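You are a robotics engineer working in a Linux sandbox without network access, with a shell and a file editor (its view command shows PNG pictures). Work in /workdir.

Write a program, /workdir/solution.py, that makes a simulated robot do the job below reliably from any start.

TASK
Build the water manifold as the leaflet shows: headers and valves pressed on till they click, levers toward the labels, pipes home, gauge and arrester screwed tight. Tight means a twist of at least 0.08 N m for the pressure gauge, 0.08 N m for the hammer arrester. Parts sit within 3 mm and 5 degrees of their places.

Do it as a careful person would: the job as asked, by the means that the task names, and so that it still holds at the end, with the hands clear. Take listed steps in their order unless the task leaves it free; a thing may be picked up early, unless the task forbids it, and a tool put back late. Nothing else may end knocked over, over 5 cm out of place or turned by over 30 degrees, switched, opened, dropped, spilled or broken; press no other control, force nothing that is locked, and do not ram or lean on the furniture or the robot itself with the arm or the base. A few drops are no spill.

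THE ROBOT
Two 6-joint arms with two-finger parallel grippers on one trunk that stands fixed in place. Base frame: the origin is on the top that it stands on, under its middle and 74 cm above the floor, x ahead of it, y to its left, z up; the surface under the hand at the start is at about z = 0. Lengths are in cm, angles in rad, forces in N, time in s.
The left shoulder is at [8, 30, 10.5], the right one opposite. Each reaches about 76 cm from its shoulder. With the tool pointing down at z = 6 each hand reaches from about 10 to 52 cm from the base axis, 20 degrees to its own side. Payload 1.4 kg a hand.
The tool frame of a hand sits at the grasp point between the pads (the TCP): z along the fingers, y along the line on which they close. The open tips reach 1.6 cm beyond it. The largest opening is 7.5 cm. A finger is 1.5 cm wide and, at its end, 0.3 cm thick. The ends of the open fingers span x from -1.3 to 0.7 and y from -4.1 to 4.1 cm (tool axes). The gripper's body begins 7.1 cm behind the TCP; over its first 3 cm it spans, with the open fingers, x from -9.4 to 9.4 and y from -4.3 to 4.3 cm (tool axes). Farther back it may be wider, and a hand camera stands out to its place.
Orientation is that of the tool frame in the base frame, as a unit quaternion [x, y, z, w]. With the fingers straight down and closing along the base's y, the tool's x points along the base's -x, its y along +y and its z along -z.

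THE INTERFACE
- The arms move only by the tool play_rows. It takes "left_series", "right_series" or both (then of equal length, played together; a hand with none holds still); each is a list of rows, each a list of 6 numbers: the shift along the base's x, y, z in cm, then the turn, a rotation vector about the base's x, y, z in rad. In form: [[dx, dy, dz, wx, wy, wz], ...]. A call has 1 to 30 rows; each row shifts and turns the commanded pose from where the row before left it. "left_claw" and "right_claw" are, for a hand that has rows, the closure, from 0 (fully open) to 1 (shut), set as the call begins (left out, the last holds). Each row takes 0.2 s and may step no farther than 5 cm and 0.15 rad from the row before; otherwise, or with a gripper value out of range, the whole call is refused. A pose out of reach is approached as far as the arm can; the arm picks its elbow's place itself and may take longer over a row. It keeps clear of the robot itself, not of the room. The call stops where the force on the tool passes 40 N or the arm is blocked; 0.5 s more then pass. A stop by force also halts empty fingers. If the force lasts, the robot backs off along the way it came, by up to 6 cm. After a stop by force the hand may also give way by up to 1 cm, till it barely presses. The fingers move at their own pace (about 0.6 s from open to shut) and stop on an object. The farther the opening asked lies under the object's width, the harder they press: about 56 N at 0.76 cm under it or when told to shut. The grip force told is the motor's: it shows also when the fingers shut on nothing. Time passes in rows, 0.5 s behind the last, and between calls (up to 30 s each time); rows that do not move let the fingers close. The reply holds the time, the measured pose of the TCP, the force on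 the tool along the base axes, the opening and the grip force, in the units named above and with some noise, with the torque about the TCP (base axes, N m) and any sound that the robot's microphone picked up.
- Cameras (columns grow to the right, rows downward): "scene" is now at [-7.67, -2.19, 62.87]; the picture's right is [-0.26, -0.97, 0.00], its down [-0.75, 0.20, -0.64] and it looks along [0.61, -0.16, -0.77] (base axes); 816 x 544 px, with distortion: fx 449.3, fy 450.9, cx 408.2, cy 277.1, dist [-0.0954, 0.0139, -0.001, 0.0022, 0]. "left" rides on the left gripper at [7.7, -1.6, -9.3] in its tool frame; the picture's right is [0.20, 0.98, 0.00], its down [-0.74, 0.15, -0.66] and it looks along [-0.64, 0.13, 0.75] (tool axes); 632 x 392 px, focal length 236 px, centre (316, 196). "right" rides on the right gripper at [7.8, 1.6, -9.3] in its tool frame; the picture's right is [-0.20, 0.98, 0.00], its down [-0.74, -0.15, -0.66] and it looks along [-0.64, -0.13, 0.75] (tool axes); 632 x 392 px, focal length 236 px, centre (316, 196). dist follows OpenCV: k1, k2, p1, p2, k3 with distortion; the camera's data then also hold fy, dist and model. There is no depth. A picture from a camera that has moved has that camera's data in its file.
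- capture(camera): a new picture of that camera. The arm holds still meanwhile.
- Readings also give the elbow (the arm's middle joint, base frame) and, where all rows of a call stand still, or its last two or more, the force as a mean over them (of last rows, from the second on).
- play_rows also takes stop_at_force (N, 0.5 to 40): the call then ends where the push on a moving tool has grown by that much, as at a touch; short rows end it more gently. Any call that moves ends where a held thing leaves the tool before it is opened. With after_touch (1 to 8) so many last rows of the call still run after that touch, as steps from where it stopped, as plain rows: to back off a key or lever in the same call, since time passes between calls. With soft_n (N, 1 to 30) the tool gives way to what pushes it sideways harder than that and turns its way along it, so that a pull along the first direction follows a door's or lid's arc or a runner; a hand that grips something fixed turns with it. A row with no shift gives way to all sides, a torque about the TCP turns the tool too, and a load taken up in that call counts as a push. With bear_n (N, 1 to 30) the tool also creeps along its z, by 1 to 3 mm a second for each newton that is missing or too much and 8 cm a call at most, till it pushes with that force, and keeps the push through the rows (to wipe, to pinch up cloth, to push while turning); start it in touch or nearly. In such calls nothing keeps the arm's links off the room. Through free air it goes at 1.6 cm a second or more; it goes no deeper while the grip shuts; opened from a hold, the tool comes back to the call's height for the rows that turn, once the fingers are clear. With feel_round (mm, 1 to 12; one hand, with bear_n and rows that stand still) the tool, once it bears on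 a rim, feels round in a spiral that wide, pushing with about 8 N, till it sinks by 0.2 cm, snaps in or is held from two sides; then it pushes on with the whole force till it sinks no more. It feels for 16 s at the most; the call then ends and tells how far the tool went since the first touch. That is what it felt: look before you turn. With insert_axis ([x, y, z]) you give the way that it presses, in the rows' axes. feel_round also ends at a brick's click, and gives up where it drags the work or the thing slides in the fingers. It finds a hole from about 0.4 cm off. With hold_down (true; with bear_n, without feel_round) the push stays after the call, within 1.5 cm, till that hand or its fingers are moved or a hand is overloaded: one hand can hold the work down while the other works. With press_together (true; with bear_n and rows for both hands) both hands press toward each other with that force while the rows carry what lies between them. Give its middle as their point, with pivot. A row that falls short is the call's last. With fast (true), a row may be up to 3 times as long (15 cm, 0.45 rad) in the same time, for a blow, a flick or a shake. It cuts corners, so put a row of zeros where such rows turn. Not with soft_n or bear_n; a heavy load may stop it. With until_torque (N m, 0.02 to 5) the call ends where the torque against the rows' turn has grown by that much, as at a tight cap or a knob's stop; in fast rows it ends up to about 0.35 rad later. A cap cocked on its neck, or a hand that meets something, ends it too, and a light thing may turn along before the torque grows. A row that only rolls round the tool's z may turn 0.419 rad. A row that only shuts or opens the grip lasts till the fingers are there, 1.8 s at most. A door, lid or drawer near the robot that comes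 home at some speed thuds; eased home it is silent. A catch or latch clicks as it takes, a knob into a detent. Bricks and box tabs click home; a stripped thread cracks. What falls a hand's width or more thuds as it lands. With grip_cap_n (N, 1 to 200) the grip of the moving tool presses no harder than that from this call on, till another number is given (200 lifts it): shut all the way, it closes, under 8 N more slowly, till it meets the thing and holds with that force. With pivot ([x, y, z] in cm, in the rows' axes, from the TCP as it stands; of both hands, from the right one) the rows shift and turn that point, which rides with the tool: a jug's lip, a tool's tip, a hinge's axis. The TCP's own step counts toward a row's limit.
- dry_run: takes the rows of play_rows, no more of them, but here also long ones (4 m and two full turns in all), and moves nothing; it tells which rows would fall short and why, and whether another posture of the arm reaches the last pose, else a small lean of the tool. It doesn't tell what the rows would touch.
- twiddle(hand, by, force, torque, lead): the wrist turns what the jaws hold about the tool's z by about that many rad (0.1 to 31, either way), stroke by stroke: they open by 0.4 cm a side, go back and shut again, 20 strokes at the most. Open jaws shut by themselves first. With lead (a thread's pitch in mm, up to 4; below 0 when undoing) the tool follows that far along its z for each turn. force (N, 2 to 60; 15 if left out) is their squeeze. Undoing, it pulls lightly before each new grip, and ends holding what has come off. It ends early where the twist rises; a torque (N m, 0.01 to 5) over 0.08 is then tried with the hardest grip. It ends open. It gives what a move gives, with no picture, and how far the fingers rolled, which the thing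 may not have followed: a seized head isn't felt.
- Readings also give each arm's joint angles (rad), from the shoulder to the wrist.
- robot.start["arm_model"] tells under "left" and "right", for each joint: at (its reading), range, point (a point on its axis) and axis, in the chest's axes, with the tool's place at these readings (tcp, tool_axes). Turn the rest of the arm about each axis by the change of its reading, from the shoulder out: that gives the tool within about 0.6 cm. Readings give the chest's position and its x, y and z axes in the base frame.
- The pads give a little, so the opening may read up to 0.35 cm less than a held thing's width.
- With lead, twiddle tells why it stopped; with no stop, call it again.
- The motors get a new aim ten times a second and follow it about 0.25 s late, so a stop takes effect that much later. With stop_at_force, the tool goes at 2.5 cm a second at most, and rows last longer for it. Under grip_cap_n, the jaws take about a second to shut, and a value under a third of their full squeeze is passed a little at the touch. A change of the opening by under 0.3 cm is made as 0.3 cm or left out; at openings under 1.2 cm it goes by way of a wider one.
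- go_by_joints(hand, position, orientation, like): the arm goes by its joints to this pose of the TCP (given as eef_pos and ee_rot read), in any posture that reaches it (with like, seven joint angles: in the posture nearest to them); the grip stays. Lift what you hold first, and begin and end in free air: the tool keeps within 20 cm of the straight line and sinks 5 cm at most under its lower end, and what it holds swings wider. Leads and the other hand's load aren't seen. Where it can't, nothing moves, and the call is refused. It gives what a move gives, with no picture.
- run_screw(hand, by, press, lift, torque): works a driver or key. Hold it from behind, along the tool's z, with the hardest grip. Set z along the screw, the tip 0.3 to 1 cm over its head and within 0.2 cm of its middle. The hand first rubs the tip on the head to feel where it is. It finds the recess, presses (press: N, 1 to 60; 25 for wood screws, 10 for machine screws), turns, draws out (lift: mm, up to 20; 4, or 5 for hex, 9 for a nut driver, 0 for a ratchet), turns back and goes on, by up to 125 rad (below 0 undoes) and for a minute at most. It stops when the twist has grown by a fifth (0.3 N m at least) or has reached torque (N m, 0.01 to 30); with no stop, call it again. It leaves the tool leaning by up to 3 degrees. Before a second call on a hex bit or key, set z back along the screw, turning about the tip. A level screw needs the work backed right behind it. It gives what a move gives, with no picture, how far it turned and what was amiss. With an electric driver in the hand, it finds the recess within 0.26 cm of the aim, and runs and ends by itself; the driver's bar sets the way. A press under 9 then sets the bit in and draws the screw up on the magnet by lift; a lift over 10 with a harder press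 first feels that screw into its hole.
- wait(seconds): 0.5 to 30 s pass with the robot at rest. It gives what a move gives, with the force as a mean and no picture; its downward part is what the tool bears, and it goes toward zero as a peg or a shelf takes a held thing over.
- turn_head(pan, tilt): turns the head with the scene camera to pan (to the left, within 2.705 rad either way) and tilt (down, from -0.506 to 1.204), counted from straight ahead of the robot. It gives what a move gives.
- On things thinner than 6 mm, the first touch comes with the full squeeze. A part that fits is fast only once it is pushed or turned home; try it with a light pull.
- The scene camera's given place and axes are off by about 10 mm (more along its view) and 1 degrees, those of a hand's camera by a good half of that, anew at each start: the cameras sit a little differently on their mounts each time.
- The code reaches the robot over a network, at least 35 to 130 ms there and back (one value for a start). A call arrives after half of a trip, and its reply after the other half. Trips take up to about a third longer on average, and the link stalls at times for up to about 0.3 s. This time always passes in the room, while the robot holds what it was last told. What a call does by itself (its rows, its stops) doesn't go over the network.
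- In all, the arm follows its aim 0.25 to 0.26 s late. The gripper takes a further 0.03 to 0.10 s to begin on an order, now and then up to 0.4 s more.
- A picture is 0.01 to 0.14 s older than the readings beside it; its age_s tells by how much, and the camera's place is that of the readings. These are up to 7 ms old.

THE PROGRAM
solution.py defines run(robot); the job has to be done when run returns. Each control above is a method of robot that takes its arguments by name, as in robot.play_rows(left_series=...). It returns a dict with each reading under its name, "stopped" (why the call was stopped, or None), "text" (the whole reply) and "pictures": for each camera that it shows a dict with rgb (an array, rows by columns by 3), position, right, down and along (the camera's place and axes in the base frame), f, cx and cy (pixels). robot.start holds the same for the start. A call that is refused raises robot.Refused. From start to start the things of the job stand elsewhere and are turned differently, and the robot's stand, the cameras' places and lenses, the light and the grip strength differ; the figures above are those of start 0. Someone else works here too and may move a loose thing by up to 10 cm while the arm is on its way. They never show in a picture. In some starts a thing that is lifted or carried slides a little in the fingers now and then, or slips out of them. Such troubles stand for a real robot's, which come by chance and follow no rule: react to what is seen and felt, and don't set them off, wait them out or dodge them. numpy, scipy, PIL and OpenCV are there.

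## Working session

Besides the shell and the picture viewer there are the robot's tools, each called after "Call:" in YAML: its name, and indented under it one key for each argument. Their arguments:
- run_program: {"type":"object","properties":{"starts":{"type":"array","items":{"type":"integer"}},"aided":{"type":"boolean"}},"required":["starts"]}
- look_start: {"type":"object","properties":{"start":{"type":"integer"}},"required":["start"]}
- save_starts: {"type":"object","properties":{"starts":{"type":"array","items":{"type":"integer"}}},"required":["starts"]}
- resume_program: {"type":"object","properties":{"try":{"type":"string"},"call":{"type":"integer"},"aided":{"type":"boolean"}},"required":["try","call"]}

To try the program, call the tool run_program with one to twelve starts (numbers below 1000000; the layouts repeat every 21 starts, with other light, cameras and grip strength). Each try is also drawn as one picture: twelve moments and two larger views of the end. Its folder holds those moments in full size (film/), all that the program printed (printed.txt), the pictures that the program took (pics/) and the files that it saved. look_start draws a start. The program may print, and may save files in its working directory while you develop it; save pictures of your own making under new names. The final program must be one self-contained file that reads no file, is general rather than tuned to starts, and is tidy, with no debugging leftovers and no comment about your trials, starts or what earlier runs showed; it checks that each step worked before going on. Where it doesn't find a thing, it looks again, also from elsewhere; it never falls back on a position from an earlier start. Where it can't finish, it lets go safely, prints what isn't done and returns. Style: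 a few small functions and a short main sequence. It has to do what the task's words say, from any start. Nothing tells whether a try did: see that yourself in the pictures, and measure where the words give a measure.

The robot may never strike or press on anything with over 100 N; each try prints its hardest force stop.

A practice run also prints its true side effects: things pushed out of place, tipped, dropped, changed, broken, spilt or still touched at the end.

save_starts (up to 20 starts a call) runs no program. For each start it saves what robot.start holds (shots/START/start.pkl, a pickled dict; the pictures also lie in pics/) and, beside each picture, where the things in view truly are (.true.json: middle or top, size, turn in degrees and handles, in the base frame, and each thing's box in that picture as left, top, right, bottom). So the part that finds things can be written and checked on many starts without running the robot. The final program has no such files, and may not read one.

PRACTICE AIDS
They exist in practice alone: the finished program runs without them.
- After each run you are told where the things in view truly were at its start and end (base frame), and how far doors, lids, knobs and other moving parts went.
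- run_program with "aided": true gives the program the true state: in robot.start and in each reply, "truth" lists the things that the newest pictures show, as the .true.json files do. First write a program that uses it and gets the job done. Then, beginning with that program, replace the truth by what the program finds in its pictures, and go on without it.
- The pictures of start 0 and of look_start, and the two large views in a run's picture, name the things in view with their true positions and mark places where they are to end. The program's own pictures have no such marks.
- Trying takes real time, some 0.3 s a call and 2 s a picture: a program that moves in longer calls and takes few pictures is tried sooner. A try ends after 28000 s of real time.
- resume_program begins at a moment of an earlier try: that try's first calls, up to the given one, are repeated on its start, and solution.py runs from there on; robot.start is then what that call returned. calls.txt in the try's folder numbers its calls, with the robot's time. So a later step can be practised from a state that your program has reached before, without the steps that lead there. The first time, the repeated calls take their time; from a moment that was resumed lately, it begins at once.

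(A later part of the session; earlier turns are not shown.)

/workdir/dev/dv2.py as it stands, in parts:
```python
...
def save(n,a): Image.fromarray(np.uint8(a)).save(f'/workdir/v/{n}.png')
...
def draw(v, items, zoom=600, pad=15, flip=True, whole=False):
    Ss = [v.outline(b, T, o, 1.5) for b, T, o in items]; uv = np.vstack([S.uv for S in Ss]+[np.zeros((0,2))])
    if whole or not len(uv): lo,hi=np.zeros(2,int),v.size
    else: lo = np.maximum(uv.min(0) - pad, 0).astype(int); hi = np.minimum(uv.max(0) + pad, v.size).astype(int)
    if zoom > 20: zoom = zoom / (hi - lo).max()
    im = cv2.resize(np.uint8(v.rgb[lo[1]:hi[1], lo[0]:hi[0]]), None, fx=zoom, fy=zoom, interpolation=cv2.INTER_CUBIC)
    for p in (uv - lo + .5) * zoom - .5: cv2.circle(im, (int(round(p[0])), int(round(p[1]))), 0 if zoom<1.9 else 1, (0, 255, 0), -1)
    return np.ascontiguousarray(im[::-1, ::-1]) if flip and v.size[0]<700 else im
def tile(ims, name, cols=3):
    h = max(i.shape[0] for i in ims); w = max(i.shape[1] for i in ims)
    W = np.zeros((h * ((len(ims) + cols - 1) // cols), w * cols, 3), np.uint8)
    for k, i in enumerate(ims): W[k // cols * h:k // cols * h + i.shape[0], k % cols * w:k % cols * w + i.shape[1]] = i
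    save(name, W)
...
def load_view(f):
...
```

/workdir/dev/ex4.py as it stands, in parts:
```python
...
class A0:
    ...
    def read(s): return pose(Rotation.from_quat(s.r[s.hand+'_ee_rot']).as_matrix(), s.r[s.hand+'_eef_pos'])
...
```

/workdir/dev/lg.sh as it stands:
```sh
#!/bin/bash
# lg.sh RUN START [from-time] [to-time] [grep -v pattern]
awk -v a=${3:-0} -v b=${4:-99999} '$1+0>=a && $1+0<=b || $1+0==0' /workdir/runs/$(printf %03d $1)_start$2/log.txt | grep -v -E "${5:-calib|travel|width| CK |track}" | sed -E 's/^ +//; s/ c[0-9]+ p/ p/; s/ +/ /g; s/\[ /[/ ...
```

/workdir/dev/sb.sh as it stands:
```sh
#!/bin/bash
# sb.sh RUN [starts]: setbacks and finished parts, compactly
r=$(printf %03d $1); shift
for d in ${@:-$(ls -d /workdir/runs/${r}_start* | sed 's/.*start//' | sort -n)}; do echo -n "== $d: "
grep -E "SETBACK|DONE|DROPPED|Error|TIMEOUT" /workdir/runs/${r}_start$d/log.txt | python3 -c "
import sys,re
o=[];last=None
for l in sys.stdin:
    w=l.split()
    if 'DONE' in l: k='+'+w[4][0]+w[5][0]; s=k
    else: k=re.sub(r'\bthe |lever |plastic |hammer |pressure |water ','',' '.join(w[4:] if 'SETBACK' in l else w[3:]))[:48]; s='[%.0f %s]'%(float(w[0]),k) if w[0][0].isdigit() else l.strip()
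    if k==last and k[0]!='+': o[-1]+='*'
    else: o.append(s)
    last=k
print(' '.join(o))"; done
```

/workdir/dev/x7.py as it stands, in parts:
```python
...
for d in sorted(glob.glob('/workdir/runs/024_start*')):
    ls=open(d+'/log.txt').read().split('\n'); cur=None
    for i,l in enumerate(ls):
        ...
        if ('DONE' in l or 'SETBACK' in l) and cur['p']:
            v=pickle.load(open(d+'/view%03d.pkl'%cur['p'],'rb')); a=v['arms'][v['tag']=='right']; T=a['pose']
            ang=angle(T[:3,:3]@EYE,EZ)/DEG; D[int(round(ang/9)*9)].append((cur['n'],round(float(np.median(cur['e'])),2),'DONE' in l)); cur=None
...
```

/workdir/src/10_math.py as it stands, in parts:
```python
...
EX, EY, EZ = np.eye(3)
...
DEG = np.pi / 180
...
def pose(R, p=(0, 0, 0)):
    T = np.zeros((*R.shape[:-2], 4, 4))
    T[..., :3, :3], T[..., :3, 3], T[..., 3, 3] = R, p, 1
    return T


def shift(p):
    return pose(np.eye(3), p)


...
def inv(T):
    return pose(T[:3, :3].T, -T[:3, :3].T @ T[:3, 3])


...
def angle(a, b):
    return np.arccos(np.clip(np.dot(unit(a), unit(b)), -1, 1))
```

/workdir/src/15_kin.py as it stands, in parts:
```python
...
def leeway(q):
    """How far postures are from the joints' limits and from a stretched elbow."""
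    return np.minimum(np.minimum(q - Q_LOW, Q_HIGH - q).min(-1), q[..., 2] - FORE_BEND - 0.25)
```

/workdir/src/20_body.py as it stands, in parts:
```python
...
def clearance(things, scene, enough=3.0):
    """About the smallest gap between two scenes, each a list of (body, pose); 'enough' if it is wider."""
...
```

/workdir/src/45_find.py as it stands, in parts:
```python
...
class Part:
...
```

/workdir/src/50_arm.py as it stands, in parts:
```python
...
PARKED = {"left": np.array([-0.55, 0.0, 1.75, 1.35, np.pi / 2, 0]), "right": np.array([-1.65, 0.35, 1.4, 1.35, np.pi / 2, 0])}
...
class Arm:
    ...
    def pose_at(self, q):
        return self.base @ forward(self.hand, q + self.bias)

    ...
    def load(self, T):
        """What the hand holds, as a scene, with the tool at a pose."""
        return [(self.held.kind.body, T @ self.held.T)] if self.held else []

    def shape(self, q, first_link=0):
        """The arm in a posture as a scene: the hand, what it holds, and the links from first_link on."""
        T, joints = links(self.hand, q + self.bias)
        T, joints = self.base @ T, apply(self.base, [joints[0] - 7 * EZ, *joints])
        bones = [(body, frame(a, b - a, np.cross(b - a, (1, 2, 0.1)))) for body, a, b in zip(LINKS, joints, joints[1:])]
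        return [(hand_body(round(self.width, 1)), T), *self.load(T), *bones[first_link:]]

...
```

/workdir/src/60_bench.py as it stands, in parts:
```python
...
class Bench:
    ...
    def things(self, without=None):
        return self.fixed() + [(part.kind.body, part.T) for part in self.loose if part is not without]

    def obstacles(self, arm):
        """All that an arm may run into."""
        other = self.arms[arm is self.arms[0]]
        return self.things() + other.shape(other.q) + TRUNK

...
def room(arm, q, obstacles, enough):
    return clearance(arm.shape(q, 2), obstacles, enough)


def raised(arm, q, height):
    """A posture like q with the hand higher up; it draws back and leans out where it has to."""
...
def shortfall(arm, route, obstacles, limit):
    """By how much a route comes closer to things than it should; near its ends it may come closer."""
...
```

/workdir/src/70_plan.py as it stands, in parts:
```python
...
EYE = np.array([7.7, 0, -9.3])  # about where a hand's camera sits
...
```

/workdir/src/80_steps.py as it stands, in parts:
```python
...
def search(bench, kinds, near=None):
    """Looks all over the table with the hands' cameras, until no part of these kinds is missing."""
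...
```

```bash
cd /workdir/dev; ./sb.sh 23 | cut -c1-520; W=150 ./lg.sh 26 17 380 720 "calib| CK |track|settle|width|press|twist|idle|view|travel|update" | head -70
```

```text
== 1: +hw [248 cold header isn't where it was] +cw [574 arrester didn't go in]* +ha [794 arrester isn't on its stud] +pg +pg [1136 arrester isn't where it was]***
== 2: [188 stopped in row 5 (left hand): held thing left to] [188 DROPPED [48.83 18.59 8.72]] +hw +cw [488 DROPPED [40.12 32.46 6.18]] +ha +ha +pg +pg +rl +rl +bl +bl +bl [2105 something is in fingers' way]* [2260 stopped in row 13 (right hand): held thing left ] [2260 DROPPED [ 35.13 -17.04 20.13]] [2305 something is in fingers' way] +bl [2520 plate can't be made out]* +rp +bp +bp +bp +wp [2919 red pipe can't be gripped]************************************************************************
== 4: [236 hot header can't be lined up]* [330 stopped in row 3 (left hand): arm was blocked (h]** +hw +cw [664 stopped in row 6 (left hand): held thing left to] [665 DROPPED [50.46 24.38 5.97]] [923 arrester didn't go in]*** [1348 TIMEOUT] if step and _S.t - _S.last > 700: LOG('TIMEOUT'); raise KeyboardInterrupt
== 5: [249 stopped in row 5 (right hand): held thing left t] [250 DROPPED [23.85 -0.38 9.35]] [366 stopped in row 8 (right hand): held thing left t] [367 DROPPED [ 39.82 -11.51 14.8 ]] +hw [590 stopped in row 3 (left hand): arm was blocked; c] +cw +ha +ha +pg [1384 stopped in row 1 (right hand): held thing left t] +pg [1590 red valve isn't where it was] [1622 red valve isn't what it seemed] +rl +rl +bl [2140 something is in fingers' way] +bl +bl [2478 something is in fingers' way] +bl +rp +rp +bp +bp +bp [3138 whit
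== 6: +hw [386 stopped in row 3 (left hand): arm was blocked; c] [436 stopped in row 3 (left hand): arm was blocked (h] +cw +ha +ha +pg +pg +rl +rl +bl [2358 something is in fingers' way]* +bl +bl [2804 something is in fingers' way] [2921 blue valve isn't where it was] +bl +rp +rp +bp +bp +bp [3686 white pipe can't be made out in fingers] +wp
== 7: [279 stopped in row 3 (left hand): arm was blocked (h] +hw +cw +ha +ha +pg +pg +rl [1449 something is in fingers' way]* [1536 right hand doesn't get to its place] [1583 something is in fingers' way]** [1748 red valve isn't where it was] [1789 something is in fingers' way] [1828 right hand doesn't get to its place] [1874 something is in fingers' way]*
== 8: +hw [370 stopped in row 3 (left hand): arm was blocked; c]* [467 right hand doesn't get to its place] [567 stopped in row 3 (left hand): arm was blocked; c] [629 stopped in row 5 (right hand): held thing left t] [630 DROPPED [24.84 -8.16 9.06]] +cw +ha +ha +pg +pg +rl +rl +bl +bl [2221 blue valve isn't where it was] [2295 out of reach] [2338 blue valve isn't where it was] +bl [2522 something is in fingers' way] [2669 stopped in row 5 (right hand): held thing left t] [2670 DROPPED [24.56 -9.28 8.26]] +bl +rp [
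== 9: +hw +cw +ha +ha +pg +pg +rl [1558 red valve isn't where it was] [1679 fingers missed red valve] [1874 red valve isn't where it was] +rl [2017 right hand doesn't get to its place]* +bl [2339 stopped in row 6 (left hand): held thing left to] [2340 DROPPED [24.05 8.93 6.13]] +bl [2634 no clear way for right arm] [2686 blue valve isn't where it was] +bl [2794 right hand doesn't get to its place]* [3472 TIMEOUT] if step and _S.t - _S.last > 700: LOG('TIMEOUT'); raise KeyboardInterrupt
== 11: [202 hot header isn't where it was] +hw +cw +ha +ha +pg +pg +rl +rl +bl [2041 blue valve isn't where it was] +bl +bl [2540 blue valve isn't where it was] +bl [2842 stopped in row 7 (right hand): arm was blocked; ] [2873 red pipe isn't where it was]* +rp +rp +bp +bp +bp [3558 white pipe didn't go in]**** [4133 TIMEOUT] if step and _S.t - _S.last > 700: LOG('TIMEOUT'); raise KeyboardInterrupt
== 12: +hw +cw +ha +ha [894 gauge isn't where it was] +pg +pg +rl +rl +bl [2236 stopped in row 5 (right hand): held thing left t] [2237 DROPPED [ 13.96 -48.6 5.7 ]] +bl +bl [2764 something is in fingers' way] +bl +rp +rp +bp +bp [3456 blue pipe didn't go in] +bp [3565 white pipe can't be made out in fingers]** [3604 white pipe isn't where it was] [3810 stopped in row 8 (right hand): force on tool pas] [3873 fingers missed white pipe] [4060 white pipe didn't go in]* [4236 TIMEOUT] if step and _S.t - _S.last > 700: L
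== 13: +hw +cw +ha +ha +pg +pg +rl [1237 red valve isn't where it was] +rl +bl +bl [1802 something is in fingers' way] +bl +bl +rp +rp +bp +bp +bp [2698 white pipe can't be made out in fingers] [2851 white pipe can't be lined up]** [3030 white pipe can't be made out in fingers]* [3220 white pipe didn't go in] [3321 white pipe didn't go home] [3321 TIMEOUT] if step and _S.t - _S.last > 700: LOG('TIMEOUT'); raise KeyboardInterrupt
== 16: [190 stopped in row 5 (left hand): held thing left to] [190 DROPPED [39.16 19.61 14.66]] +hw [300 stopped in row 5 (left hand): held thing left to] [301 DROPPED [37.77 12.87 9.75]] +cw +ha +ha +pg +pg +rl +rl [1492 something is in fingers' way] +bl +bl +bl [2176 left hand doesn't get to its place] +bl [2548 red pipe didn't go in]* [2826 red pipe can't be lined up] [3012 red pipe didn't go in]* [3155 TIMEOUT] if step and _S.t - _S.last > 700: LOG('TIMEOUT'); raise KeyboardInterrupt
386.5 p46 load [0.73, 0.78, 0.72, 0.85, 0.49] 5 0.73 48 [-0.02 0.00 0.09|-0.0 0.3 0.0]
386.5 p46 held est-true [-0.2 0.11 0.15] true [23.3, 10.4, 6.3] yaw -38.00 tilt 91
386.5 p46 PLAN hammer arrester [24.33 12.54 6.45] right steps 1 h[0. 0. 6.6] w4.5/4.5 tilt 47->44 to [44. -11. 5.] up1 cost 0.0
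400.8 p47 load [0.56, 0.43, 0.48, 0.53, 0.26] 5 0.56 48 [0.05 -0.07 -0.00|0.2 -0.0 0.6]
400.8 p47 held est-true [-0.02 0.07 0.2 ] true [42.8, -12.9, 14.0] yaw -97.00 tilt 0
405.8 p48 load [0.52, 0.57, 0.58, 0.69, 0.31] 5 0.58 48 [-0.13 0.08 0.04|-0.2 -0.4 -0.8]
405.8 p48 held est-true [0.06 0.01 0.14] true [42.7, -12.9, 11.6] yaw -98.00 tilt 0
405.8 p48 lineup 0.14 0.24 0.97
409.1 p49 load [0.62, 0.53, 0.43, 0.74, 0.27] 5 0.74 47 [0.31 0.01 0.31|-0.0 2.9 -0.2]
409.1 p49 held est-true [-0.01 0.25 0.11] true [42.8, -13.0, 11.6] yaw -98.00 tilt 0
409.1 p49 lineup 0.45 0.18 3.19
412.3 p50 load [0.7, 0.7, 0.39, 0.77, 0.21] 5 0.70 46 [0.01 -0.01 0.06|0.0 0.2 0.0]
412.3 p50 held est-true [-0.01 0.41 0.04] true [42.8, -13.3, 11.6] yaw -99.00 tilt 3
412.3 p50 lineup 0.10 0.09 0.50
421.0 p51 load [0.74, 0.62, 0.41, 0.76, 0.18] 5 0.74 46 [0.01 -0.00 -0.01|0.0 0.0 0.0]
421.0 p51 held est-true [-0.07 0.35 0.04] true [42.9, -12.8, 10.8] yaw -98.00 tilt 2
421.0 p51 down 0 [-0.06 0.08 -0. ] 0.88 0.51 1.27
422.6 p52 load [0.73, 0.75, 0.58, 0.75, 0.62] 5 0.73 45 [0.00 -0.00 0.01|0.0 0.1 -0.0]
422.6 p52 held est-true [-0.08 0.35 0.17] true [43.0, -12.8, 11.4] yaw -98.00 tilt 2
427.1 p53 load [0.69, 0.69, 0.7, 0.67, 0.37] 5 0.69 45 [0.01 -0.00 -0.01|0.0 0.0 0.0]
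427.1 p53 held est-true [-0.05 0.24 0.11] true [43.0, -13.1, 11.5] yaw -98.00 tilt 4
427.1 p53 lineup 0.22 0.06 0.20
430.3 p54 load [0.7, 0.49, 0.41, 0.49, 0.33] 5 0.70 47 [-0.03 0.01 0.01|-0.0 -0.1 0.0]
430.3 p54 held est-true [-0.04 0.3 0.1 ] true [42.7, -13.2, 11.4] yaw -98.00 tilt 4
430.3 p54 lineup 0.10 -0.04 0.35
439.0 p55 load [0.76, 0.76, 0.27, 0.78, 0.39] 5 0.76 45 [0.01 -0.00 0.01|0.0 0.1 -0.0]
439.0 p55 held est-true [-0.05 0.26 0.09] true [43.1, -12.9, 10.8] yaw -98.00 tilt 3
439.0 p55 down 1 [-0.06 0.08 -0. ] 0.93 0.52 1.17
440.6 p56 load [0.71, 0.56, 0.38, 0.78, 0.54] 5 0.71 45 [0.00 0.00 0.01|0.0 0.0 -0.1]
440.6 p56 held est-true [-0.04 0.28 0.08] true [43.1, -12.9, 11.5] yaw -98.00 tilt 3
445.2 p57 load [0.72, 0.73, 0.26, 0.73, 0.58] 5 0.72 46 [-0.01 0.00 -0.00|-0.0 -0.0 -0.0]
445.2 p57 held est-true [0.02 0.29 0.11] true [42.8, -13.2, 11.5] yaw -98.00 tilt 4
445.2 p57 lineup 0.09 0.07 0.31
448.4 p58 load [0.7, 0.47, 0.34, 0.57, 0.35] 5 0.70 46 [-0.00 -0.00 0.00|0.0 -0.0 0.0]
448.4 p58 held est-true [-0.07 0.28 0.1 ] true [42.7, -13.2, 11.4] yaw -98.00 tilt 4
448.4 p58 lineup 0.13 -0.07 0.49
457.1 p59 load [0.71, 0.5, 0.2, 0.5, 0.64] 5 0.71 45 [0.02 0.01 -0.01|-0.0 0.0 -0.1]
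457.1 p59 held est-true [-0.09 0.41 0.02] true [43.1, -13.4, 10.9] yaw -99.00 tilt 3
457.1 p59 down -1 [-0.06 0.08 -0. ] 0.94 0.32 1.37
458.7 p60 load [0.71, 0.51, 0.42, 0.76, 0.52] 5 0.71 45 [-0.01 -0.00 0.00|0.0 -0.0 0.0]
458.7 p60 held est-true [-0.02 0.33 0.13] true [43.2, -13.4, 11.7] yaw -99.00 tilt 3
463.2 p61 load [0.67, 0.67, 0.36, 0.43, 0.29] 5 0.67 46 [-0.01 0.01 -0.01|-0.0 -0.1 -0.1]
463.2 p61 held est-true [-0.01 0.35 0.13] true [42.9, -13.4, 11.3] yaw -99.00 tilt 4
463.2 p61 lineup 0.28 -0.16 0.43
466.4 p62 load [0.71, 0.75, 0.74, 0.66, 0.19] 5 0.71 45 [0.00 -0.02 0.01|0.1 0.1 0.2]
466.4 p62 held est-true [-0.03 0.33 0.06] true [42.9, -13.3, 11.6] yaw -98.00 tilt 4
466.4 p62 lineup 0.21 0.13 0.33
469.6 p63 load [0.71, 0.74, 0.36, 0.64, 0.56] 5 0.71 45 [-0.01 -0.00 -0.00|-0.0 -0.0 0.0]
469.6 p63 held est-true [-0.04 0.38 0.11] true [42.9, -13.3, 11.5] yaw -98.00 tilt 4
469.6 p63 lineup 0.16 0.07 0.30
478.3 p64 load [0.67, 0.76, 0.4, 0.67, 0.2] 5 0.76 46 [-0.11 0.02 0.16|0.0 0.1 -0.4]
478.3 p64 held est-true [-0.09 0.45 -0.12] true [42.6, -12.9, 10.8] yaw -98.00 tilt 3
478.3 p64 down 2 [-0.06 0.08 -0. ] 0.73 0.47 1.34
479.9 p65 load [0.73, 0.58, 0.37, 0.76, 0.37] 5 0.73 44 [0.04 -0.01 0.01|0.1 0.3 0.0]
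479.9 p65 held est-true [-0.11 0.44 -0.08] true [42.5, -12.9, 11.2] yaw -98.00 tilt 3
484.3 p66 load [0.73, 0.64, 0.32, 0.72, 0.32] 5 0.73 44 [0.00 0.00 0.01|0.0 0.0 -0.1]
484.3 p66 held est-true [-0.05 0.31 -0.14] true [42.6, -13.2, 11.7] yaw -98.00 tilt 5
484.3 p66 lineup 0.16 0.04 0.39
487.6 p67 load [0.73, 0.72, 0.27, 0.72, 0.29] 5 0.73 44 [0.01 -0.01 -0.00|0.0 -0.0 0.1]
487.6 p67 held est-true [-0.02 0.35 -0.12] true [42.7, -13.2, 11.5] yaw -98.00 tilt 5
487.6 p67 lineup 0.09 -0.17 0.43
496.4 p68 load [0.77, 0.68, 0.4, 0.68, 0.52] 5 0.77 44 [0.00 -0.00 0.00|-0.0 -0.0 0.1]
496.4 p68 held est-true [-0.08 0.42 -0.15] true [42.9, -13.2, 10.9] yaw -99.00 tilt 4
496.4 p68 down 0 [-0.06 0.08 -0. ] 0.76 0.15 0.84
498.0 p69 load [0.75, 0.75, 0.77, 0.75, 0.2] 5 0.75 44 [-0.01 0.01 -0.01|-0.0 -0.1 -0.1]
498.0 p69 held est-true [-0.03 0.31 -0.08] true [43.0, -13.2, 11.7] yaw -99.00 tilt 4
502.4 p70 load [0.77, 0.7, 0.75, 0.74, 0.02] 5 0.77 44 [0.01 0.01 0.01|0.0 0.1 -0.2]
502.4 p70 held est-true [-0.1 0.44 -0.13] true [43.0, -13.4, 11.8] yaw -99.00 tilt 5
502.4 p70 lineup 0.25 0.11 0.39
505.6 p71 load [0.75, 0.66, 0.75, 0.66, 0.42] 5 0.75 44 [-0.00 -0.00 -0.00|-0.0 -0.0 0.0]
```

```bash
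cd /workdir/dev; cat > y1.py <<'E'
from dv2 import *
import re
name=sys.argv[1]
for r in (23,24,26):
  for d in sorted(glob.glob(f'/workdir/runs/{r:03d}_start*')):
    L=open(d+'/log.txt').read().split('\n'); cur=None
    for l in L:
        if 'PLAN' in l:
            if cur and cur['downs']: 
                f=d+'/view%03d.pkl'%cur['p']; D=pickle.load(open(f,'rb')); a=D['arms'][D['tag']=='right']; T=inv(a['held'][1]); ca=angle(T[:3,:3]@EYE,EZ)/DEG
                e=np.array(cur['e'])
                print(d[-11:].strip('/s'),cur['desc'],'cam%.0f'%ca,'n%d'%cur['n'],'downs',cur['downs'],'err',np.abs(e).mean(0).round(2),'tilt',max(cur['tilt']),cur.get('end',''))
            cur=dict(desc=re.sub(r'.*\] (\w)\w+ steps 1 h(\[.*\]) w.* tilt (\S+) .*',r'\1 \2 \3',l),downs=0,e=[],tilt=[],n=0) if name in l and 'cost 0.0' in l else None
        elif cur:
            w=l.split()
            if ' down ' in l: cur['downs']+=1; cur['p']=int(w[2][1:])
            if ' load ' in l: cur['n']=int(re.search(r'\] \d+ \S+ (\d+)',l).group(1))
            if 'est-true' in l: cur['e'].append([float(x) for x in re.search(r'est-true \[(.*?)\]',l).group(1).split()]); cur['tilt'].append(int(w[-1]))
            if 'SETBACK' in l: cur['end']=' '.join(w[4:])[:30]
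E
python3 y1.py arrester
```

```text
023_start1 r [0.  0.  6.6] 46->39 cam1 n43 downs 6 err [0.03 0.35 0.23] tilt 7 the hammer arrester didn't go 
023_start1 r [0.  0.  6.6] 39->39 cam1 n43 downs 6 err [0.03 0.4  0.23] tilt 8 the hammer arrester didn't go 
023_start1 r [0.  0.  6.6] 39->38 cam1 n43 downs 1 err [0.04 0.47 0.23] tilt 8 the hammer arrester isn't on i
023_start11 r [0.  0.  4.8] 19->18 cam58 n138 downs 1 err [0.07 0.25 0.07] tilt 1 
023_start12 r [0.  0.  4.8] 18->18 cam58 n123 downs 2 err [0.06 0.21 0.02] tilt 2 
023_start13 r [0.  0.  4.8] 18->18 cam58 n131 downs 1 err [0.05 0.28 0.03] tilt 1 
023_start16 r [0.  0.  4.8] 19->19 cam58 n136 downs 1 err [0.03 0.22 0.06] tilt 2 
023_start2 r [0.  0.  4.8] 19->18 cam58 n135 downs 1 err [0.15 0.1  0.07] tilt 2 
023_start4 r [0.  0.  6.6] 47->45 cam1 n45 downs 6 err [0.06 0.37 0.17] tilt 7 the hammer arrester didn't go 
023_start4 r [0.  0.  6.6] 40->39 cam0 n46 downs 6 err [0.07 0.47 0.13] tilt 7 the hammer arrester didn't go 
023_start4 r [0.  0.  6.6] 40->39 cam0 n45 downs 6 err [0.08 0.51 0.11] tilt 8 the hammer arrester didn't go 
023_start5 r [0.  0.  4.8] 18->19 cam59 n124 downs 1 err [0.03 0.19 0.03] tilt 1 
023_start6 r [0.  0.  4.8] 10->10 cam50 n111 downs 1 err [0.09 0.2  0.04] tilt 2 
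023_start7 r [0.  0.  4.8] 10->9 cam49 n124 downs 2 err [0.05 0.05 0.05] tilt 2 
023_start8 r [0.  0.  4.8] 18->18 cam58 n112 downs 2 err [0.03 0.18 0.04] tilt 2 
023_start9 r [0.  0.  4.8] 17->18 cam58 n133 downs 1 err [0.06 0.2  0.1 ] tilt 1 
024_start0 r [0.  0.  4.8] 9->10 cam50 n113 downs 1 err [0.05 0.15 0.05] tilt 1 
024_start10 l [0.  0.  6.6] 45->45 cam85 n109 downs 2 err [0.1  0.09 0.07] tilt 2 
024_start14 r [0.  0.  4.8] 10->9 cam49 n116 downs 1 err [0.03 0.07 0.08] tilt 1 
024_start15 r [0.  0.  4.8] 9->9 cam49 n120 downs 1 err [0.04 0.1  0.18] tilt 0 
024_start17 r [0.  0.  6.6] 46->44 cam5 n44 downs 1 err [0.04 0.02 0.03] tilt 1 
024_start18 r [0.  0.  4.8] 18->18 cam58 n123 downs 1 err [0.17 0.26 0.04] tilt 1 
024_start19 r [0.  0.  4.8] 19->18 cam58 n142 downs 1 err [0.03 0.18 0.04] tilt 1 
024_start20 r [0.  0.  4.8] 18->18 cam58 n131 downs 1 err [0.04 0.1  0.09] tilt 1 
024_start28 r [0.  0.  4.8] 10->10 cam49 n107 downs 1 err [0.1  0.04 0.09] tilt 1 
024_start3 r [0.  0.  4.8] 18->18 cam58 n114 downs 1 err [0.03 0.21 0.03] tilt 1 
024_start30 r [0.  0.  4.8] 18->18 cam58 n143 downs 1 err [0.1  0.06 0.12] tilt 1 
024_start34 r [0.  0.  4.8] 18->18 cam58 n116 downs 1 err [0.03 0.32 0.04] tilt 1 
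026_start10 l [0.  0.  6.6] 43->45 cam84 n100 downs 2 err [0.11 0.18 0.08] tilt 4 
026_start17 r [0.  0.  6.6] 47->44 cam2 n44 downs 7 err [0.05 0.34 0.1 ] tilt 5 the hammer arrester didn't go 
026_start17 r [0.  0.  6.6] 42->41 cam2 n45 downs 7 err [0.08 0.44 0.09] tilt 6 the hammer arrester didn't go 
026_start17 r [0.  0.  6.6] 42->41 cam2 n47 downs 7 err [0.06 0.48 0.04] tilt 7 the hammer arrester didn't go 
026_start17 r [0.  0.  6.6] 42->41 cam2 n47 downs 7 err [0.09 0.57 0.05] tilt 8 the hammer arrester didn't go 
026_start22 r [0.  0.  6.6] 46->45 cam5 n51 downs 2 err [0.03 0.09 0.14] tilt 1 
026_start25 r [0.  0.  4.8] 18->18 cam58 n117 downs 1 err [0.04 0.13 0.03] tilt 1 
026_start26 l [0.  0.  4.8] 46->44 cam84 n83 downs 4 err [0.11 0.13 0.08] tilt 3 
026_start27 r [0.  0.  4.8] 10->10 cam49 n104 downs 1 err [0.06 0.19 0.08] tilt 1 
026_start29 r [0.  0.  4.8] 19->18 cam58 n120 downs 1 err [0.07 0.19 0.06] tilt 1 
026_start30 r [0.  0.  4.8] 19->18 cam58 n141 downs 1 err [0.06 0.07 0.1 ] tilt 1 
026_start32 r [0.  0.  4.8] 19->18 cam58 n131 downs 1 err [0.09 0.23 0.03] tilt 1 
026_start33 r [0.  0.  4.8] 18->18 cam58 n124 downs 1 err [0.04 0.23 0.05] tilt 1 
026_start37 r [0.  0.  4.8] 18->19 cam59 n123 downs 1 err [0.05 0.21 0.05] tilt 1 
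```

```bash
cd /workdir/dev; W=170 ./lg.sh 26 26 850 1010 "calib| CK |track|settle|press|twist|idle|view" | head -40; for s in 33 37; do echo; W=170 ./lg.sh 26 $s 730 880 "calib| CK |track|settle|press|twist|idle|view" | grep -B9 DROPPED; done
```

```text
857.9 p97 travel left [24.29 8.64 7.68] miss [-0.08 -0.15 -0.23|-0.3 0.5 -0.5]
857.9 p98 load [0.79, 0.79, 0.13, 0.79, 0.2] 5 0.79 139 [-0.00 0.01 0.00|-0.1 -0.0 0.0]
857.9 p98 held est-true [-0.09 0.24 -0.31] true [22.6, 9.6, 7.3] yaw -46.00 tilt 1
868.8 p98 width 7.00 -> 6.99 grip 0.10
880.1 p98 travel left [27.46 41.52 14.13] miss [-0.33 0.06 -0.01|0.9 0.5 0.1]
881.1 p98 width 7.00 -> 6.99 grip 0.00
894.6 p98 travel right [24.46 8.57 9. ] miss [0.07 -0.28 1.00|0.9 0.2 0.5]
894.6 p99 pre 0.65 [0.26 -0.19 0.23] [0.51 1.26 -0.16]
905.6 p99 width 0 -> 4.89 grip 58.70
908.2 p99 width 0 -> 4.89 grip 58.90
908.2 p100 load [0.81, 0.81, 0.21, 0.81, 0.22] 5 0.81 130 [0.15 0.01 -0.16|-0.6 0.5 0.3]
908.2 p100 held est-true [0.29 -0.11 0.37] true [22.6, 9.7, 7.2] yaw -46.00 tilt 0
916.5 p100 say play_rows stopped in row 12 (right hand): the held thing left the tool; the commanded pose is now the measured one
917.3 p100 say go_by_joints heard: crash, thud
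917.3 p100 SETBACK stopped in row 12 (right hand): the held thing left the tool; the commanded pose is now the measured one
918.1 p100 say play_rows heard: thud, thud, thud
918.1 p100 width 0 -> 0.00 grip 45.10
918.1 p100 DROPPED [35.34 -9.59 15.28]
918.9 p100 say play_rows heard: thud
920.1 p100 width 7.50 -> 7.47 grip 0.00
925.8 p100 travel right [34.77 -14.43 18.18] miss [-0.07 0.16 -0.09|-0.0 0.0 0.7]
925.8 p101 update blue leve [21.7 -19. 2. ] 0.77
931.6 p101 travel right [37.02 -22.07 15.47] miss [0.00 0.06 -0.01|0.1 -0.3 0.4]
931.6 p102 update 
938.0 p102 travel right [17.56 -18.2 18.4 ] miss [0.32 0.19 0.33|1.2 -0.9 0.2]
938.0 p103 update blue leve [21.6 -19. 2. ] 0.85
950.2 p103 travel right [4.39 -63.08 12.7 ] miss [0.14 0.23 0.04|0.5 -0.4 -0.1]
951.1 p103 width 7.50 -> 7.48 grip 0.00
959.9 p103 travel left [39.75 7.18 18.1 ] miss [-0.25 -0.03 -0.18|-0.5 -2.0 0.2]
959.9 p104 update 
964.9 p104 travel left [18.56 10.83 18.38] miss [-0.31 -0.18 0.16|-1.7 -1.9 0.3]
964.9 p105 update 
978.9 p105 travel left [27.42 41.56 13.97] miss [-0.38 0.11 -0.17|0.4 1.7 -0.2]
982.9 p105 travel right [23.94 -39.66 18.75] miss [0.02 -0.02 -0.01|-0.4 -0.6 0.0]
982.9 p106 update blue leve [23.5 -37. 2. ] 0.84; red lever [37. -38.2 2. ] 0.61; blue leve [32.4 -34.9 4.3] 0.59
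990.1 p106 travel right [40.96 -40.54 18.27] miss [-0.10 0.04 -0.04|0.3 -0.2 0.1]
990.1 p107 update red lever [37.1 -38.4 2. ] 0.78; red plast [48.9 -48. 5.4] 0.67; blue plas [42. -48.2 5.4] 0.79; blue leve [32.5 -35.2 4.3] 0.59; red plast [49.1 -42.2 
998.9 p107 travel right [4.38 -63.27 12.66] miss [0.13 0.04 -0.00|0.2 -0.4 -0.4]
1001.6 p107 travel left [40.07 29.77 17.87] miss [-0.45 -0.20 -0.19|-0.5 1.2 -0.9]
1001.6 p108 update 

850.5 p68 travel right [27.08 23.18 8.17] miss [-0.02 0.23 0.02|0.3 0.1 0.2]
850.5 p69 pre 0.89 [0.82 0.3 0.61] [1.73 -0.35 -0.69]
861.0 p69 width 0 -> 4.83 grip 58.60
863.4 p69 width 0 -> 4.83 grip 58.90
863.4 p70 load [0.74, 0.73, 0.52, 0.62, 0.29] 5 0.74 132 [0.07 -0.00 0.01|0.1 -0.4 -0.2]
863.4 p70 held est-true [0.51 0.06 0.69] true [27.1, 24.1, 6.2] yaw 155.00 tilt 0
871.4 p70 say play_rows stopped in row 11 (right hand): the held thing left the tool; the commanded pose is now the measured one
872.2 p70 SETBACK stopped in row 11 (right hand): the held thing left the tool; the commanded pose is now the measured one
873.0 p70 width 0 -> 0.00 grip 42.20
873.0 p70 DROPPED [37. 9.73 16.69]

739.0 p62 travel left [27.63 41.85 14.4 ] miss [-0.06 -0.22 0.12|-0.4 -0.0 0.2]
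740.0 p62 width 7.00 -> 6.97 grip 0.00
757.4 p62 travel right [24. 9.75 7.58] miss [-0.38 -0.00 -0.43|-1.0 0.8 -0.1]
757.4 p63 pre 0.87 [0.16 -0.01 -0.03] [0.25 -1.09 -0.26]
768.2 p63 width 0 -> 4.82 grip 59.70
770.2 p63 say play_rows stopped in row 5 (right hand): the held thing left the tool; the commanded pose is now the measured one
771.0 p63 SETBACK stopped in row 5 (right hand): the held thing left the tool; the commanded pose is now the measured one
771.9 p63 width 0 -> 0.00 grip 43.20
771.9 p63 DROPPED [24.56 9.73 7.73]
```

```bash
cd /workdir/runs/026_start26; ls | grep -v -E "^view|^ck"; ls film; cat printed.txt | tail -20 | cut -c1-400; W=170 ../../dev/lg.sh 26 26 1010 1600 "calib| CK |track|settle|press|twist|idle|view|width|travel" | grep -i -E "gauge|pressure|say" | head
```

```text
calls.txt
film
film.png
log.txt
pics
printed.txt
solution.py
00_0s.png
01_47s.png
02_95s.png
03_170s.png
04_277s.png
05_404s.png
06_630s.png
07_828s.png
08_1031s.png
09_1218s.png
10_1367s.png
11_1520s.png
nch.done, step)), 16 * len(step))
                           ~~~~~~~^^^^^^^^^^^^^
  File "solution.py", line 2042, in advance
    if step and _S.t - _S.last > 700: LOG('TIMEOUT'); raise KeyboardInterrupt
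                                                      ^^^^^^^^^^^^^^^^^^^^^^^
KeyboardInterrupt
```

```bash
cd /workdir/runs/026_start26; ls pics | sed -n '98,104p'; python3 -c "
from PIL import Image
ims=[Image.open('film/07_828s.png'),Image.open('film/08_1031s.png')]
print(ims[0].size)
w,h=ims[0].size;W=Image.new('RGB',(2*w,h));[W.paste(i,(k*w,0)) for k,i in enumerate(ims)];W.resize((1200,int(h*600/w))).save('/workdir/v/a.png')"
```

```text
157_left.png
161_left.json
161_left.png
168_left.json
168_left.png
173_left.json
173_left.png
(640, 400)
```

View /workdir/v/a.png

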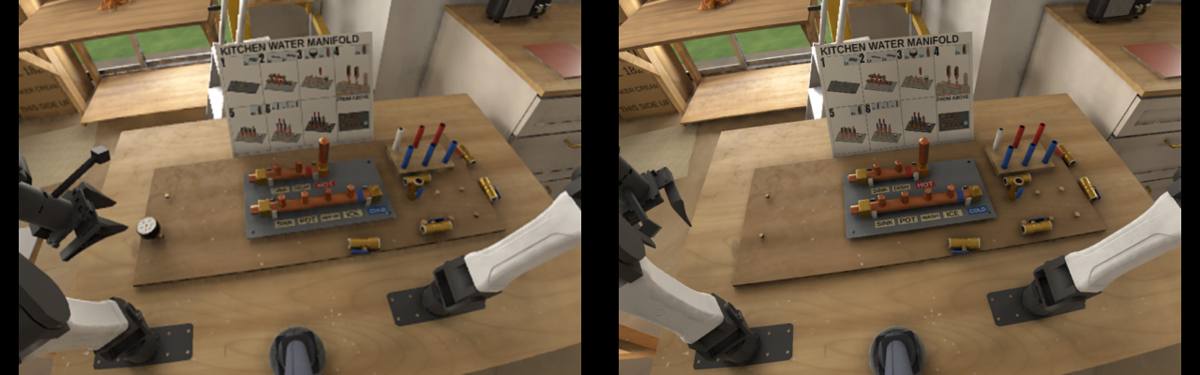

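```bash
cd /workdir/dev; W=170 ./lg.sh 26 37 1600 1690 "calib| CK |track|settle|press|twist|idle|view" | head -16; cat > y2.py <<'E'
from dv2 import *
import dv2
L=load_view('/workdir/runs/026_start37/view116.pkl'); b=L.b; A=L.arm
for a in b.arms: a.shunned=[]
P=Part(A.held.kind,A.pose@A.held.T); P.T=shift(-4*EZ)@P.T; b.loose.append(P); A.held=None; A.width=5
obst=b.obstacles(A); start=A.q; goal=PARKED['right']
print(start, A.pose[:3,3], leeway(start))
for a,c in ((0, 0), (4, 4), (0, 7), (7, 0), (8, 8), (13, 5), (5, 13), (13, 13), (19, 19), (26, 26)):
    cl=lambda q,h:[q,*(raised(A,q,s) for s in range(h,0,-6)[::-1])]; route=cl(start,a)+cl(goal,c)[::-1]
    mid=[min(room(A,q,obst,3) for q in np.linspace(u,v,12)) for u,v in zip(route,route[1:])]
    print('  ',a,c,'%.1f'%shortfall(A,route,obst,9),np.round(mid,1),[A.pose_at(q)[:3,3].round(0).tolist() for q in route[1:4]])
route=cl(start,13)+cl(goal,13)[::-1]
for u,v in zip(route,route[1:]):
  for q in np.linspace(u,v,6):
    sh=A.shape(q,2); r=[(round(clearance([s],[o],3),1),i,j) for i,s in enumerate(sh) for j,o in enumerate(obst)]
    print(A.pose_at(q)[:3,3].round(0),min(r))
E
python3 y2.py | head -40
```

```text
1612.2 p112 width 7.50 -> 7.50 grip 0.00
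1618.2 p112 travel right [17.78 -22.59 13.6 ] miss [-0.19 0.03 0.37|0.3 -0.5 -0.5]
1618.2 p113 update blue leve [18.6 -18.7 1.4] 0.86; blue leve [17.4 -30.7 1.4] 0.86
1618.2 p113 PLAN blue lever valve [18.56 -18.71 1.43] right steps 3 h[0. 0. 3.4] w7.5/7.5 tilt 4->40 to [25. -14. 2.] up0 cost 2.3
1630.5 p113 width 7.50 -> 7.50 grip 0.00
1633.3 p113 travel right [17.79 -18.69 6.2 ] miss [-0.33 -0.03 0.28|0.6 0.2 0.2]
1633.3 p114 pre 0.97 [-0.13 0.08 0.09] [2.72 9.23 1.06]
1645.0 p114 width 0 -> 6.78 grip 60.00
1647.6 p114 width 0 -> 6.78 grip 60.00
1647.6 p115 load [0.92, 0.82, 0.95, 0.93, 0.31, 0.94, 0.41] 7 0.94 181 [0.10 0.03 -0.02|-0.2 0.2 0.3]
1647.6 p115 held est-true [-0.24 -0.1 0.23] true [16.9, -18.4, 5.3] yaw 165.00 tilt 90
1647.6 p115 PLAN blue lever valve [18.22 -18.72 5.53] right steps 3 h[0. 0. 3.4] w7.5/7.5 tilt 14->40 to [25. 11. 2.] up0 cost 0.0
1675.2 p115 travel right [24.01 14.72 6.4 ] miss [-0.36 -0.06 -0.23|-0.1 1.3 -0.6]
1675.2 p116 load [0.92, 0.82, 0.9, 0.92, 0.45, 0.91, 0.39] 7 0.92 182 [0.02 0.01 -0.01|-0.0 1.0 -0.5]
1675.2 p116 held est-true [-0.1 0.01 0.43] true [22.2, 14.9, 5.2] yaw -175.00 tilt 89
1686.7 p116 width 7.50 -> 7.50 grip 0.10
[ 1.509  0.749  1.294  1.059  2.23  -1.625] [23.892 14.706  6.328] 0.434220983854569
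   0 0 4.0 [-0.9] [[4.0, -63.0, 13.0]]
   4 4 3.7 [ 1.6 -1.1  3. ] [[24.0, 15.0, 10.0], [4.0, -64.0, 17.0], [4.0, -63.0, 13.0]]
   0 7 3.6 [-0.7  3.   3. ] [[3.0, -68.0, 19.0], [4.0, -63.0, 14.0], [4.0, -63.0, 13.0]]
   7 0 3.5 [ 1.7  1.6 -1. ] [[24.0, 15.0, 7.0], [24.0, 15.0, 13.0], [4.0, -63.0, 13.0]]
   8 8 2.1 [1.7 1.6 0.4 3.  3. ] [[24.0, 15.0, 8.0], [24.0, 15.0, 14.0], [3.0, -69.0, 21.0]]
   13 5 1.7 [1.7 1.6 0.8 0.8 3. ] [[24.0, 15.0, 7.0], [24.0, 15.0, 13.0], [24.0, 17.0, 20.0]]
   5 13 2.5 [1.6 0.7 3.  3.  3. ] [[24.0, 15.0, 11.0], [3.0, -70.0, 27.0], [3.0, -68.0, 19.0]]
   13 13 1.7 [1.7 1.6 0.8 0.8 3.  3.  3. ] [[24.0, 15.0, 7.0], [24.0, 15.0, 13.0], [24.0, 17.0, 20.0]]
   19 19 1.7 [1.7 1.6 0.8 0.8 3.  3.  3.  3.  3. ] [[24.0, 15.0, 7.0], [24.0, 15.0, 13.0], [24.0, 17.0, 20.0]]
   26 26 1.8 [1.7 1.6 1.8 2.7 0.7 0.7 3.  3.  3.  3.  3. ] [[24.0, 15.0, 8.0], [24.0, 15.0, 14.0], [23.0, 14.0, 20.0]]
[24. 15.  6.] (np.float64(1.7), 3, 30)
[24. 15.  7.] (np.float64(1.7), 3, 30)
[24. 15.  7.] (np.float64(1.7), 3, 30)
[24. 15.  7.] (np.float64(1.7), 3, 30)
[24. 15.  7.] (np.float64(1.7), 3, 30)
[24. 15.  7.] (np.float64(1.7), 3, 30)
[24. 15.  7.] (np.float64(1.7), 3, 30)
[24. 15.  9.] (np.float64(1.6), 3, 31)
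[24. 15. 10.] (np.float64(1.6), 3, 31)
[24. 15. 11.] (np.float64(1.6), 3, 31)
[24. 15. 12.] (np.float64(1.7), 3, 31)
[24. 15. 13.] (np.float64(1.8), 3, 31)
[24. 15. 13.] (np.float64(1.8), 3, 31)
[24. 15. 15.] (np.float64(1.4), 3, 31)
[24. 16. 16.] (np.float64(1.1), 3, 31)
[24. 16. 17.] (np.float64(0.9), 3, 31)
[24. 16. 18.] (np.float64(0.8), 3, 31)
[24. 17. 20.] (np.float64(0.8), 3, 31)
[24. 17. 20.] (np.float64(0.8), 3, 31)
[46. -3. 21.] (3, 0, 0)
[ 52. -29.  22.] (3, 0, 0)
[ 43. -53.  23.] (3, 0, 0)
[ 25. -67.  24.] (3, 0, 0)
[  3. -70.  27.] (3, 0, 0)
[  3. -70.  27.] (3, 0, 0)
[  3. -69.  25.] (3, 0, 0)
[  3. -69.  24.] (3, 0, 0)
[  3. -69.  22.] (3, 0, 0)
[  3. -68.  21.] (3, 0, 0)
```

```bash
cd /workdir/dev; X="calib| CK |track|settle|press|twist|idle|view|width|load|held est|lineup|update"; W=190 ./lg.sh 24 10 1280 1480 "$X" | head -16; echo; W=190 ./lg.sh 26 10 1400 1680 "calib| CK |track|press|twist|idle|view|width|load|held est|lineup" | head -42
```

```text
1284.8 p102 travel right [37.62 -39.26 18.44] miss [-0.21 -0.22 0.22|-0.1 -0.0 -0.6]
1291.2 p103 travel right [36.9 -17.57 18. ] miss [-0.33 -0.07 0.12|0.1 0.3 -0.1]
1301.4 p104 travel right [2.79 -61.21 12.87] miss [-0.26 -0.17 0.18|0.1 0.0 0.2]
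1307.2 p104 travel left [37.83 11.64 17.71] miss [-0.44 0.40 -0.50|1.5 1.4 -0.3]
1310.7 p105 travel left [38.91 31.59 17.8 ] miss [-0.06 0.21 -0.50|0.8 1.0 -0.1]
1314.2 p106 travel left [22.86 28.44 19.16] miss [-0.09 0.12 -0.01|0.1 0.4 0.1]
1317.8 p107 travel left [18.35 13.99 17.88] miss [-0.20 0.31 -0.26|1.4 0.8 0.5]
1323.4 p108 travel left [25.39 43.28 14.19] miss [-0.09 -0.18 -0.05|-0.4 0.4 0.3]
1335.2 p109 travel right [18.24 -20.01 17.93] miss [-0.09 -0.06 0.13|0.0 -0.7 -0.2]
1340.8 p110 travel right [23.48 -30.1 18.44] miss [-0.62 -0.33 0.17|-0.0 0.4 -0.4]
1347.5 p111 travel right [17.86 -48.73 18.39] miss [-0.43 -0.06 0.12|-0.1 0.4 0.1]
1354.9 p112 travel right [41.5 -49.18 18.43] miss [-0.29 -0.15 0.11|-0.1 -0.3 -0.1]
1360.9 p113 travel right [50.21 -49.69 14.37] miss [-0.41 -0.01 0.09|0.3 0.0 0.2]
1360.9 p114 PLAN red lever valve [50.77 -50.8 2.27] right steps 3 h[-0.5 -0.1 4.9] w5.4/5.0 tilt 23->18 to [21. -21. 2.] up0 cost 3.2
1383.8 p114 travel right [48.86 -52.81 7.55] miss [-0.24 -0.36 0.33|-1.3 0.2 -0.0]
1383.8 p115 pre 0.94 [0.18 0.09 -0.14] [3.15 25.09 -2.25]

1400.0 p117 travel right [3.75 -61.85 13.33] miss [0.63 -0.79 0.65|-1.8 0.2 0.7]
1406.2 p117 travel left [38.59 11.28 18.05] miss [0.31 0.05 -0.16|-0.0 0.3 -0.1]
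1406.2 p118 update 
1409.7 p118 travel left [39.45 31.37 18.04] miss [0.48 0.00 -0.27|-0.1 -0.2 0.2]
1409.7 p119 update 
1413.3 p119 travel left [23.49 28.1 19.3 ] miss [0.55 -0.21 0.13|-0.4 -0.6 -0.1]
1413.3 p120 update 
1416.7 p120 travel left [18.52 13.83 17.99] miss [-0.03 0.17 -0.15|0.8 1.3 0.4]
1416.7 p121 update 
1422.0 p121 travel left [25.74 43.19 14.09] miss [0.23 -0.24 -0.16|-0.6 0.4 0.2]
1422.0 p122 update blue leve [13.6 -33.4 1.2] 0.70; blue leve [23.6 -55.1 1.7] 0.65; blue plas [39.4 -47.1 5.4] 0.91; blue plas [39.5 -35. 5.4] 0.84; red plast [46.4 -41.1 5.4] 0.72; red pla
1433.9 p122 travel right [19.01 -20.1 17.85] miss [0.67 -0.12 0.05|-0.2 -0.5 0.2]
1433.9 p123 update 
1440.1 p123 travel right [24.35 -30.01 18.31] miss [0.24 -0.22 0.04|-0.2 1.1 0.1]
1440.1 p124 update blue leve [13.6 -33.7 1.2] 0.63; blue leve [29.9 -33.9 4.3] 0.57
1447.1 p124 travel right [18.71 -48.77 18.55] miss [0.39 -0.09 0.28|-0.4 -0.0 0.7]
1447.1 p125 update blue leve [16.1 -50.4 1.4] 0.82; blue leve [23.2 -55.1 1.8] 0.81
1454.4 p125 travel right [42.44 -49.29 18.31] miss [0.63 -0.26 -0.01|0.4 -0.1 0.4]
1454.4 p126 update blue leve [22.9 -55.2 1.6] 0.76; red lever [50.6 -50.7 2.2] 0.65; blue plas [39.1 -35.1 5.4] 0.76; blue plas [39. -40.7 5.4] 0.83; red plast [46.1 -40.9 5.4] 0.58; red pla
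1459.8 p126 travel right [51.09 -49.75 14.33] miss [0.47 -0.12 0.02|0.5 0.6 0.6]
1459.8 p127 update red lever [50.8 -50.7 2.3] 0.76; blue plas [39. -47. 5.4] 0.94
1459.8 p127 PLAN red lever valve [50.83 -50.75 2.25] right steps 2 h[0. 0. 5.4] w4.3/4.3 tilt 41->63 to [22. -0. 1.] up1 cost 2.7
1484.1 p127 travel right [47.82 -53.2 6.39] miss [0.34 -0.30 -0.30|-0.5 0.7 0.3]
1484.1 p128 pre 0.82 [0. 0.12 -0.18] [-1.27 -10.78 -0.23]
1487.6 p128 settle right miss [0.67 0.04 0.04|-0.3 0.1 0.3] F [-0.1, -1.5, -0.5] tare 0.25
1490.0 p128 settle right miss [0.07 0.07 -0.17|0.1 0.3 0.2] F [-0.5, 0.9, -0.4] tare 0.34
1494.0 p128 settle right miss [0.11 -0.25 1.08|0.3 -1.9 -0.2] F [1.0, -2.4, 1.9] tare 0.34
1496.4 p128 settle right miss [0.17 -0.23 1.08|0.3 -1.7 0.1] F [0.4, -1.8, 2.7] tare 0.34
1498.8 p128 settle right miss [0.17 -0.23 1.07|0.2 -1.9 -0.0] F [-0.9, -0.4, 1.6] tare 0.34
1503.0 p128 SETBACK something is in the fingers' way
1508.6 p128 travel right [46.59 -55.65 12.14] miss [0.46 0.10 0.16|0.6 -0.5 0.6]
1508.6 p129 update red lever [51. -50.8 2.3] 0.61; red plast [46.3 -40.9 5.4] 0.71; red plast [46.2 -46.8 5.4] 0.81
1508.6 p129 PLAN red lever valve [51. -50.82 2.25] right steps 2 h[0. 0. 5.4] w4.3/4.3 tilt 41->63 to [22. -0. 1.] up1 cost 4.4
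1524.3 p129 travel right [48.18 -53.01 6.98] miss [0.49 0.02 0.29|0.3 -0.0 0.2]
1524.3 p130 pre 0.88 [-0.09 0.19 -0.22] [-0.79 -9.35 0.19]
1527.7 p130 settle right miss [0.47 0.19 -0.10|-0.1 0.5 0.5] F [0.1, -0.6, 0.8] tare 0.45
1530.1 p130 settle right miss [0.08 0.02 -0.41|0.4 0.4 -0.1] F [-0.4, 0.7, -0.1] tare 0.44
1532.5 p130 settle right miss [0.16 -0.01 0.01|0.1 0.1 0.1] F [1.1, -0.8, -0.2] tare 0.38
1536.6 p130 settle right miss [0.24 -0.40 1.10|-0.2 -1.5 -0.2] F [-1.4, 1.8, 0.3] tare 0.38
1539.0 p130 settle right miss [0.19 -0.28 1.13|-0.1 -1.7 -0.2] F [2.2, -3.9, 2.2] tare 0.38
1541.4 p130 settle right miss [0.30 -0.33 1.14|-0.1 -1.8 -0.0] F [2.3, -4.2, 1.2] tare 0.38
1545.4 p130 SETBACK something is in the fingers' way
```

```bash
cd /workdir/dev; cat > y3.py <<'E'
from dv2 import *
r,s=sys.argv[1:3]; ims=[]
for p in sys.argv[3:]:
    L=load_view(f'/workdir/runs/{int(r):03d}_start{s}/view{int(p):03d}.pkl'); b=L.b
    th=b.things()+L.hid
    items=[(bd,T,[x for x in th if x[1] is not T or x[0] is not bd]) for bd,T in th[2:]]
    ims.append(draw(L.v,items,zoom=1,whole=True))
    print(p,[(t['name'][:10],t['centre'],t['yaw'],t['tilt']) for t in L.d['truth'] or [] if 'valve' in t['name']][:4])
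tile(ims,'a',2)
E
python3 y3.py 26 10 127 128
```

```text
127 [('blue lever', [15.0, -33.8, 1.1], -166.0, 90), ('blue lever', [25.1, -55.1, 1.7], -150.0, 79), ('blue lever', [18.0, -50.6, 1.3], -180.0, 90), ('blue lever', [31.3, -34.0, 4.3], -90.0, 0)]
128 [('blue lever', [15.0, -33.8, 1.1], -166.0, 90), ('blue lever', [25.1, -55.1, 1.7], -150.0, 79), ('blue lever', [18.0, -50.6, 1.3], -180.0, 90), ('blue lever', [31.3, -34.0, 4.3], -90.0, 0)]
```

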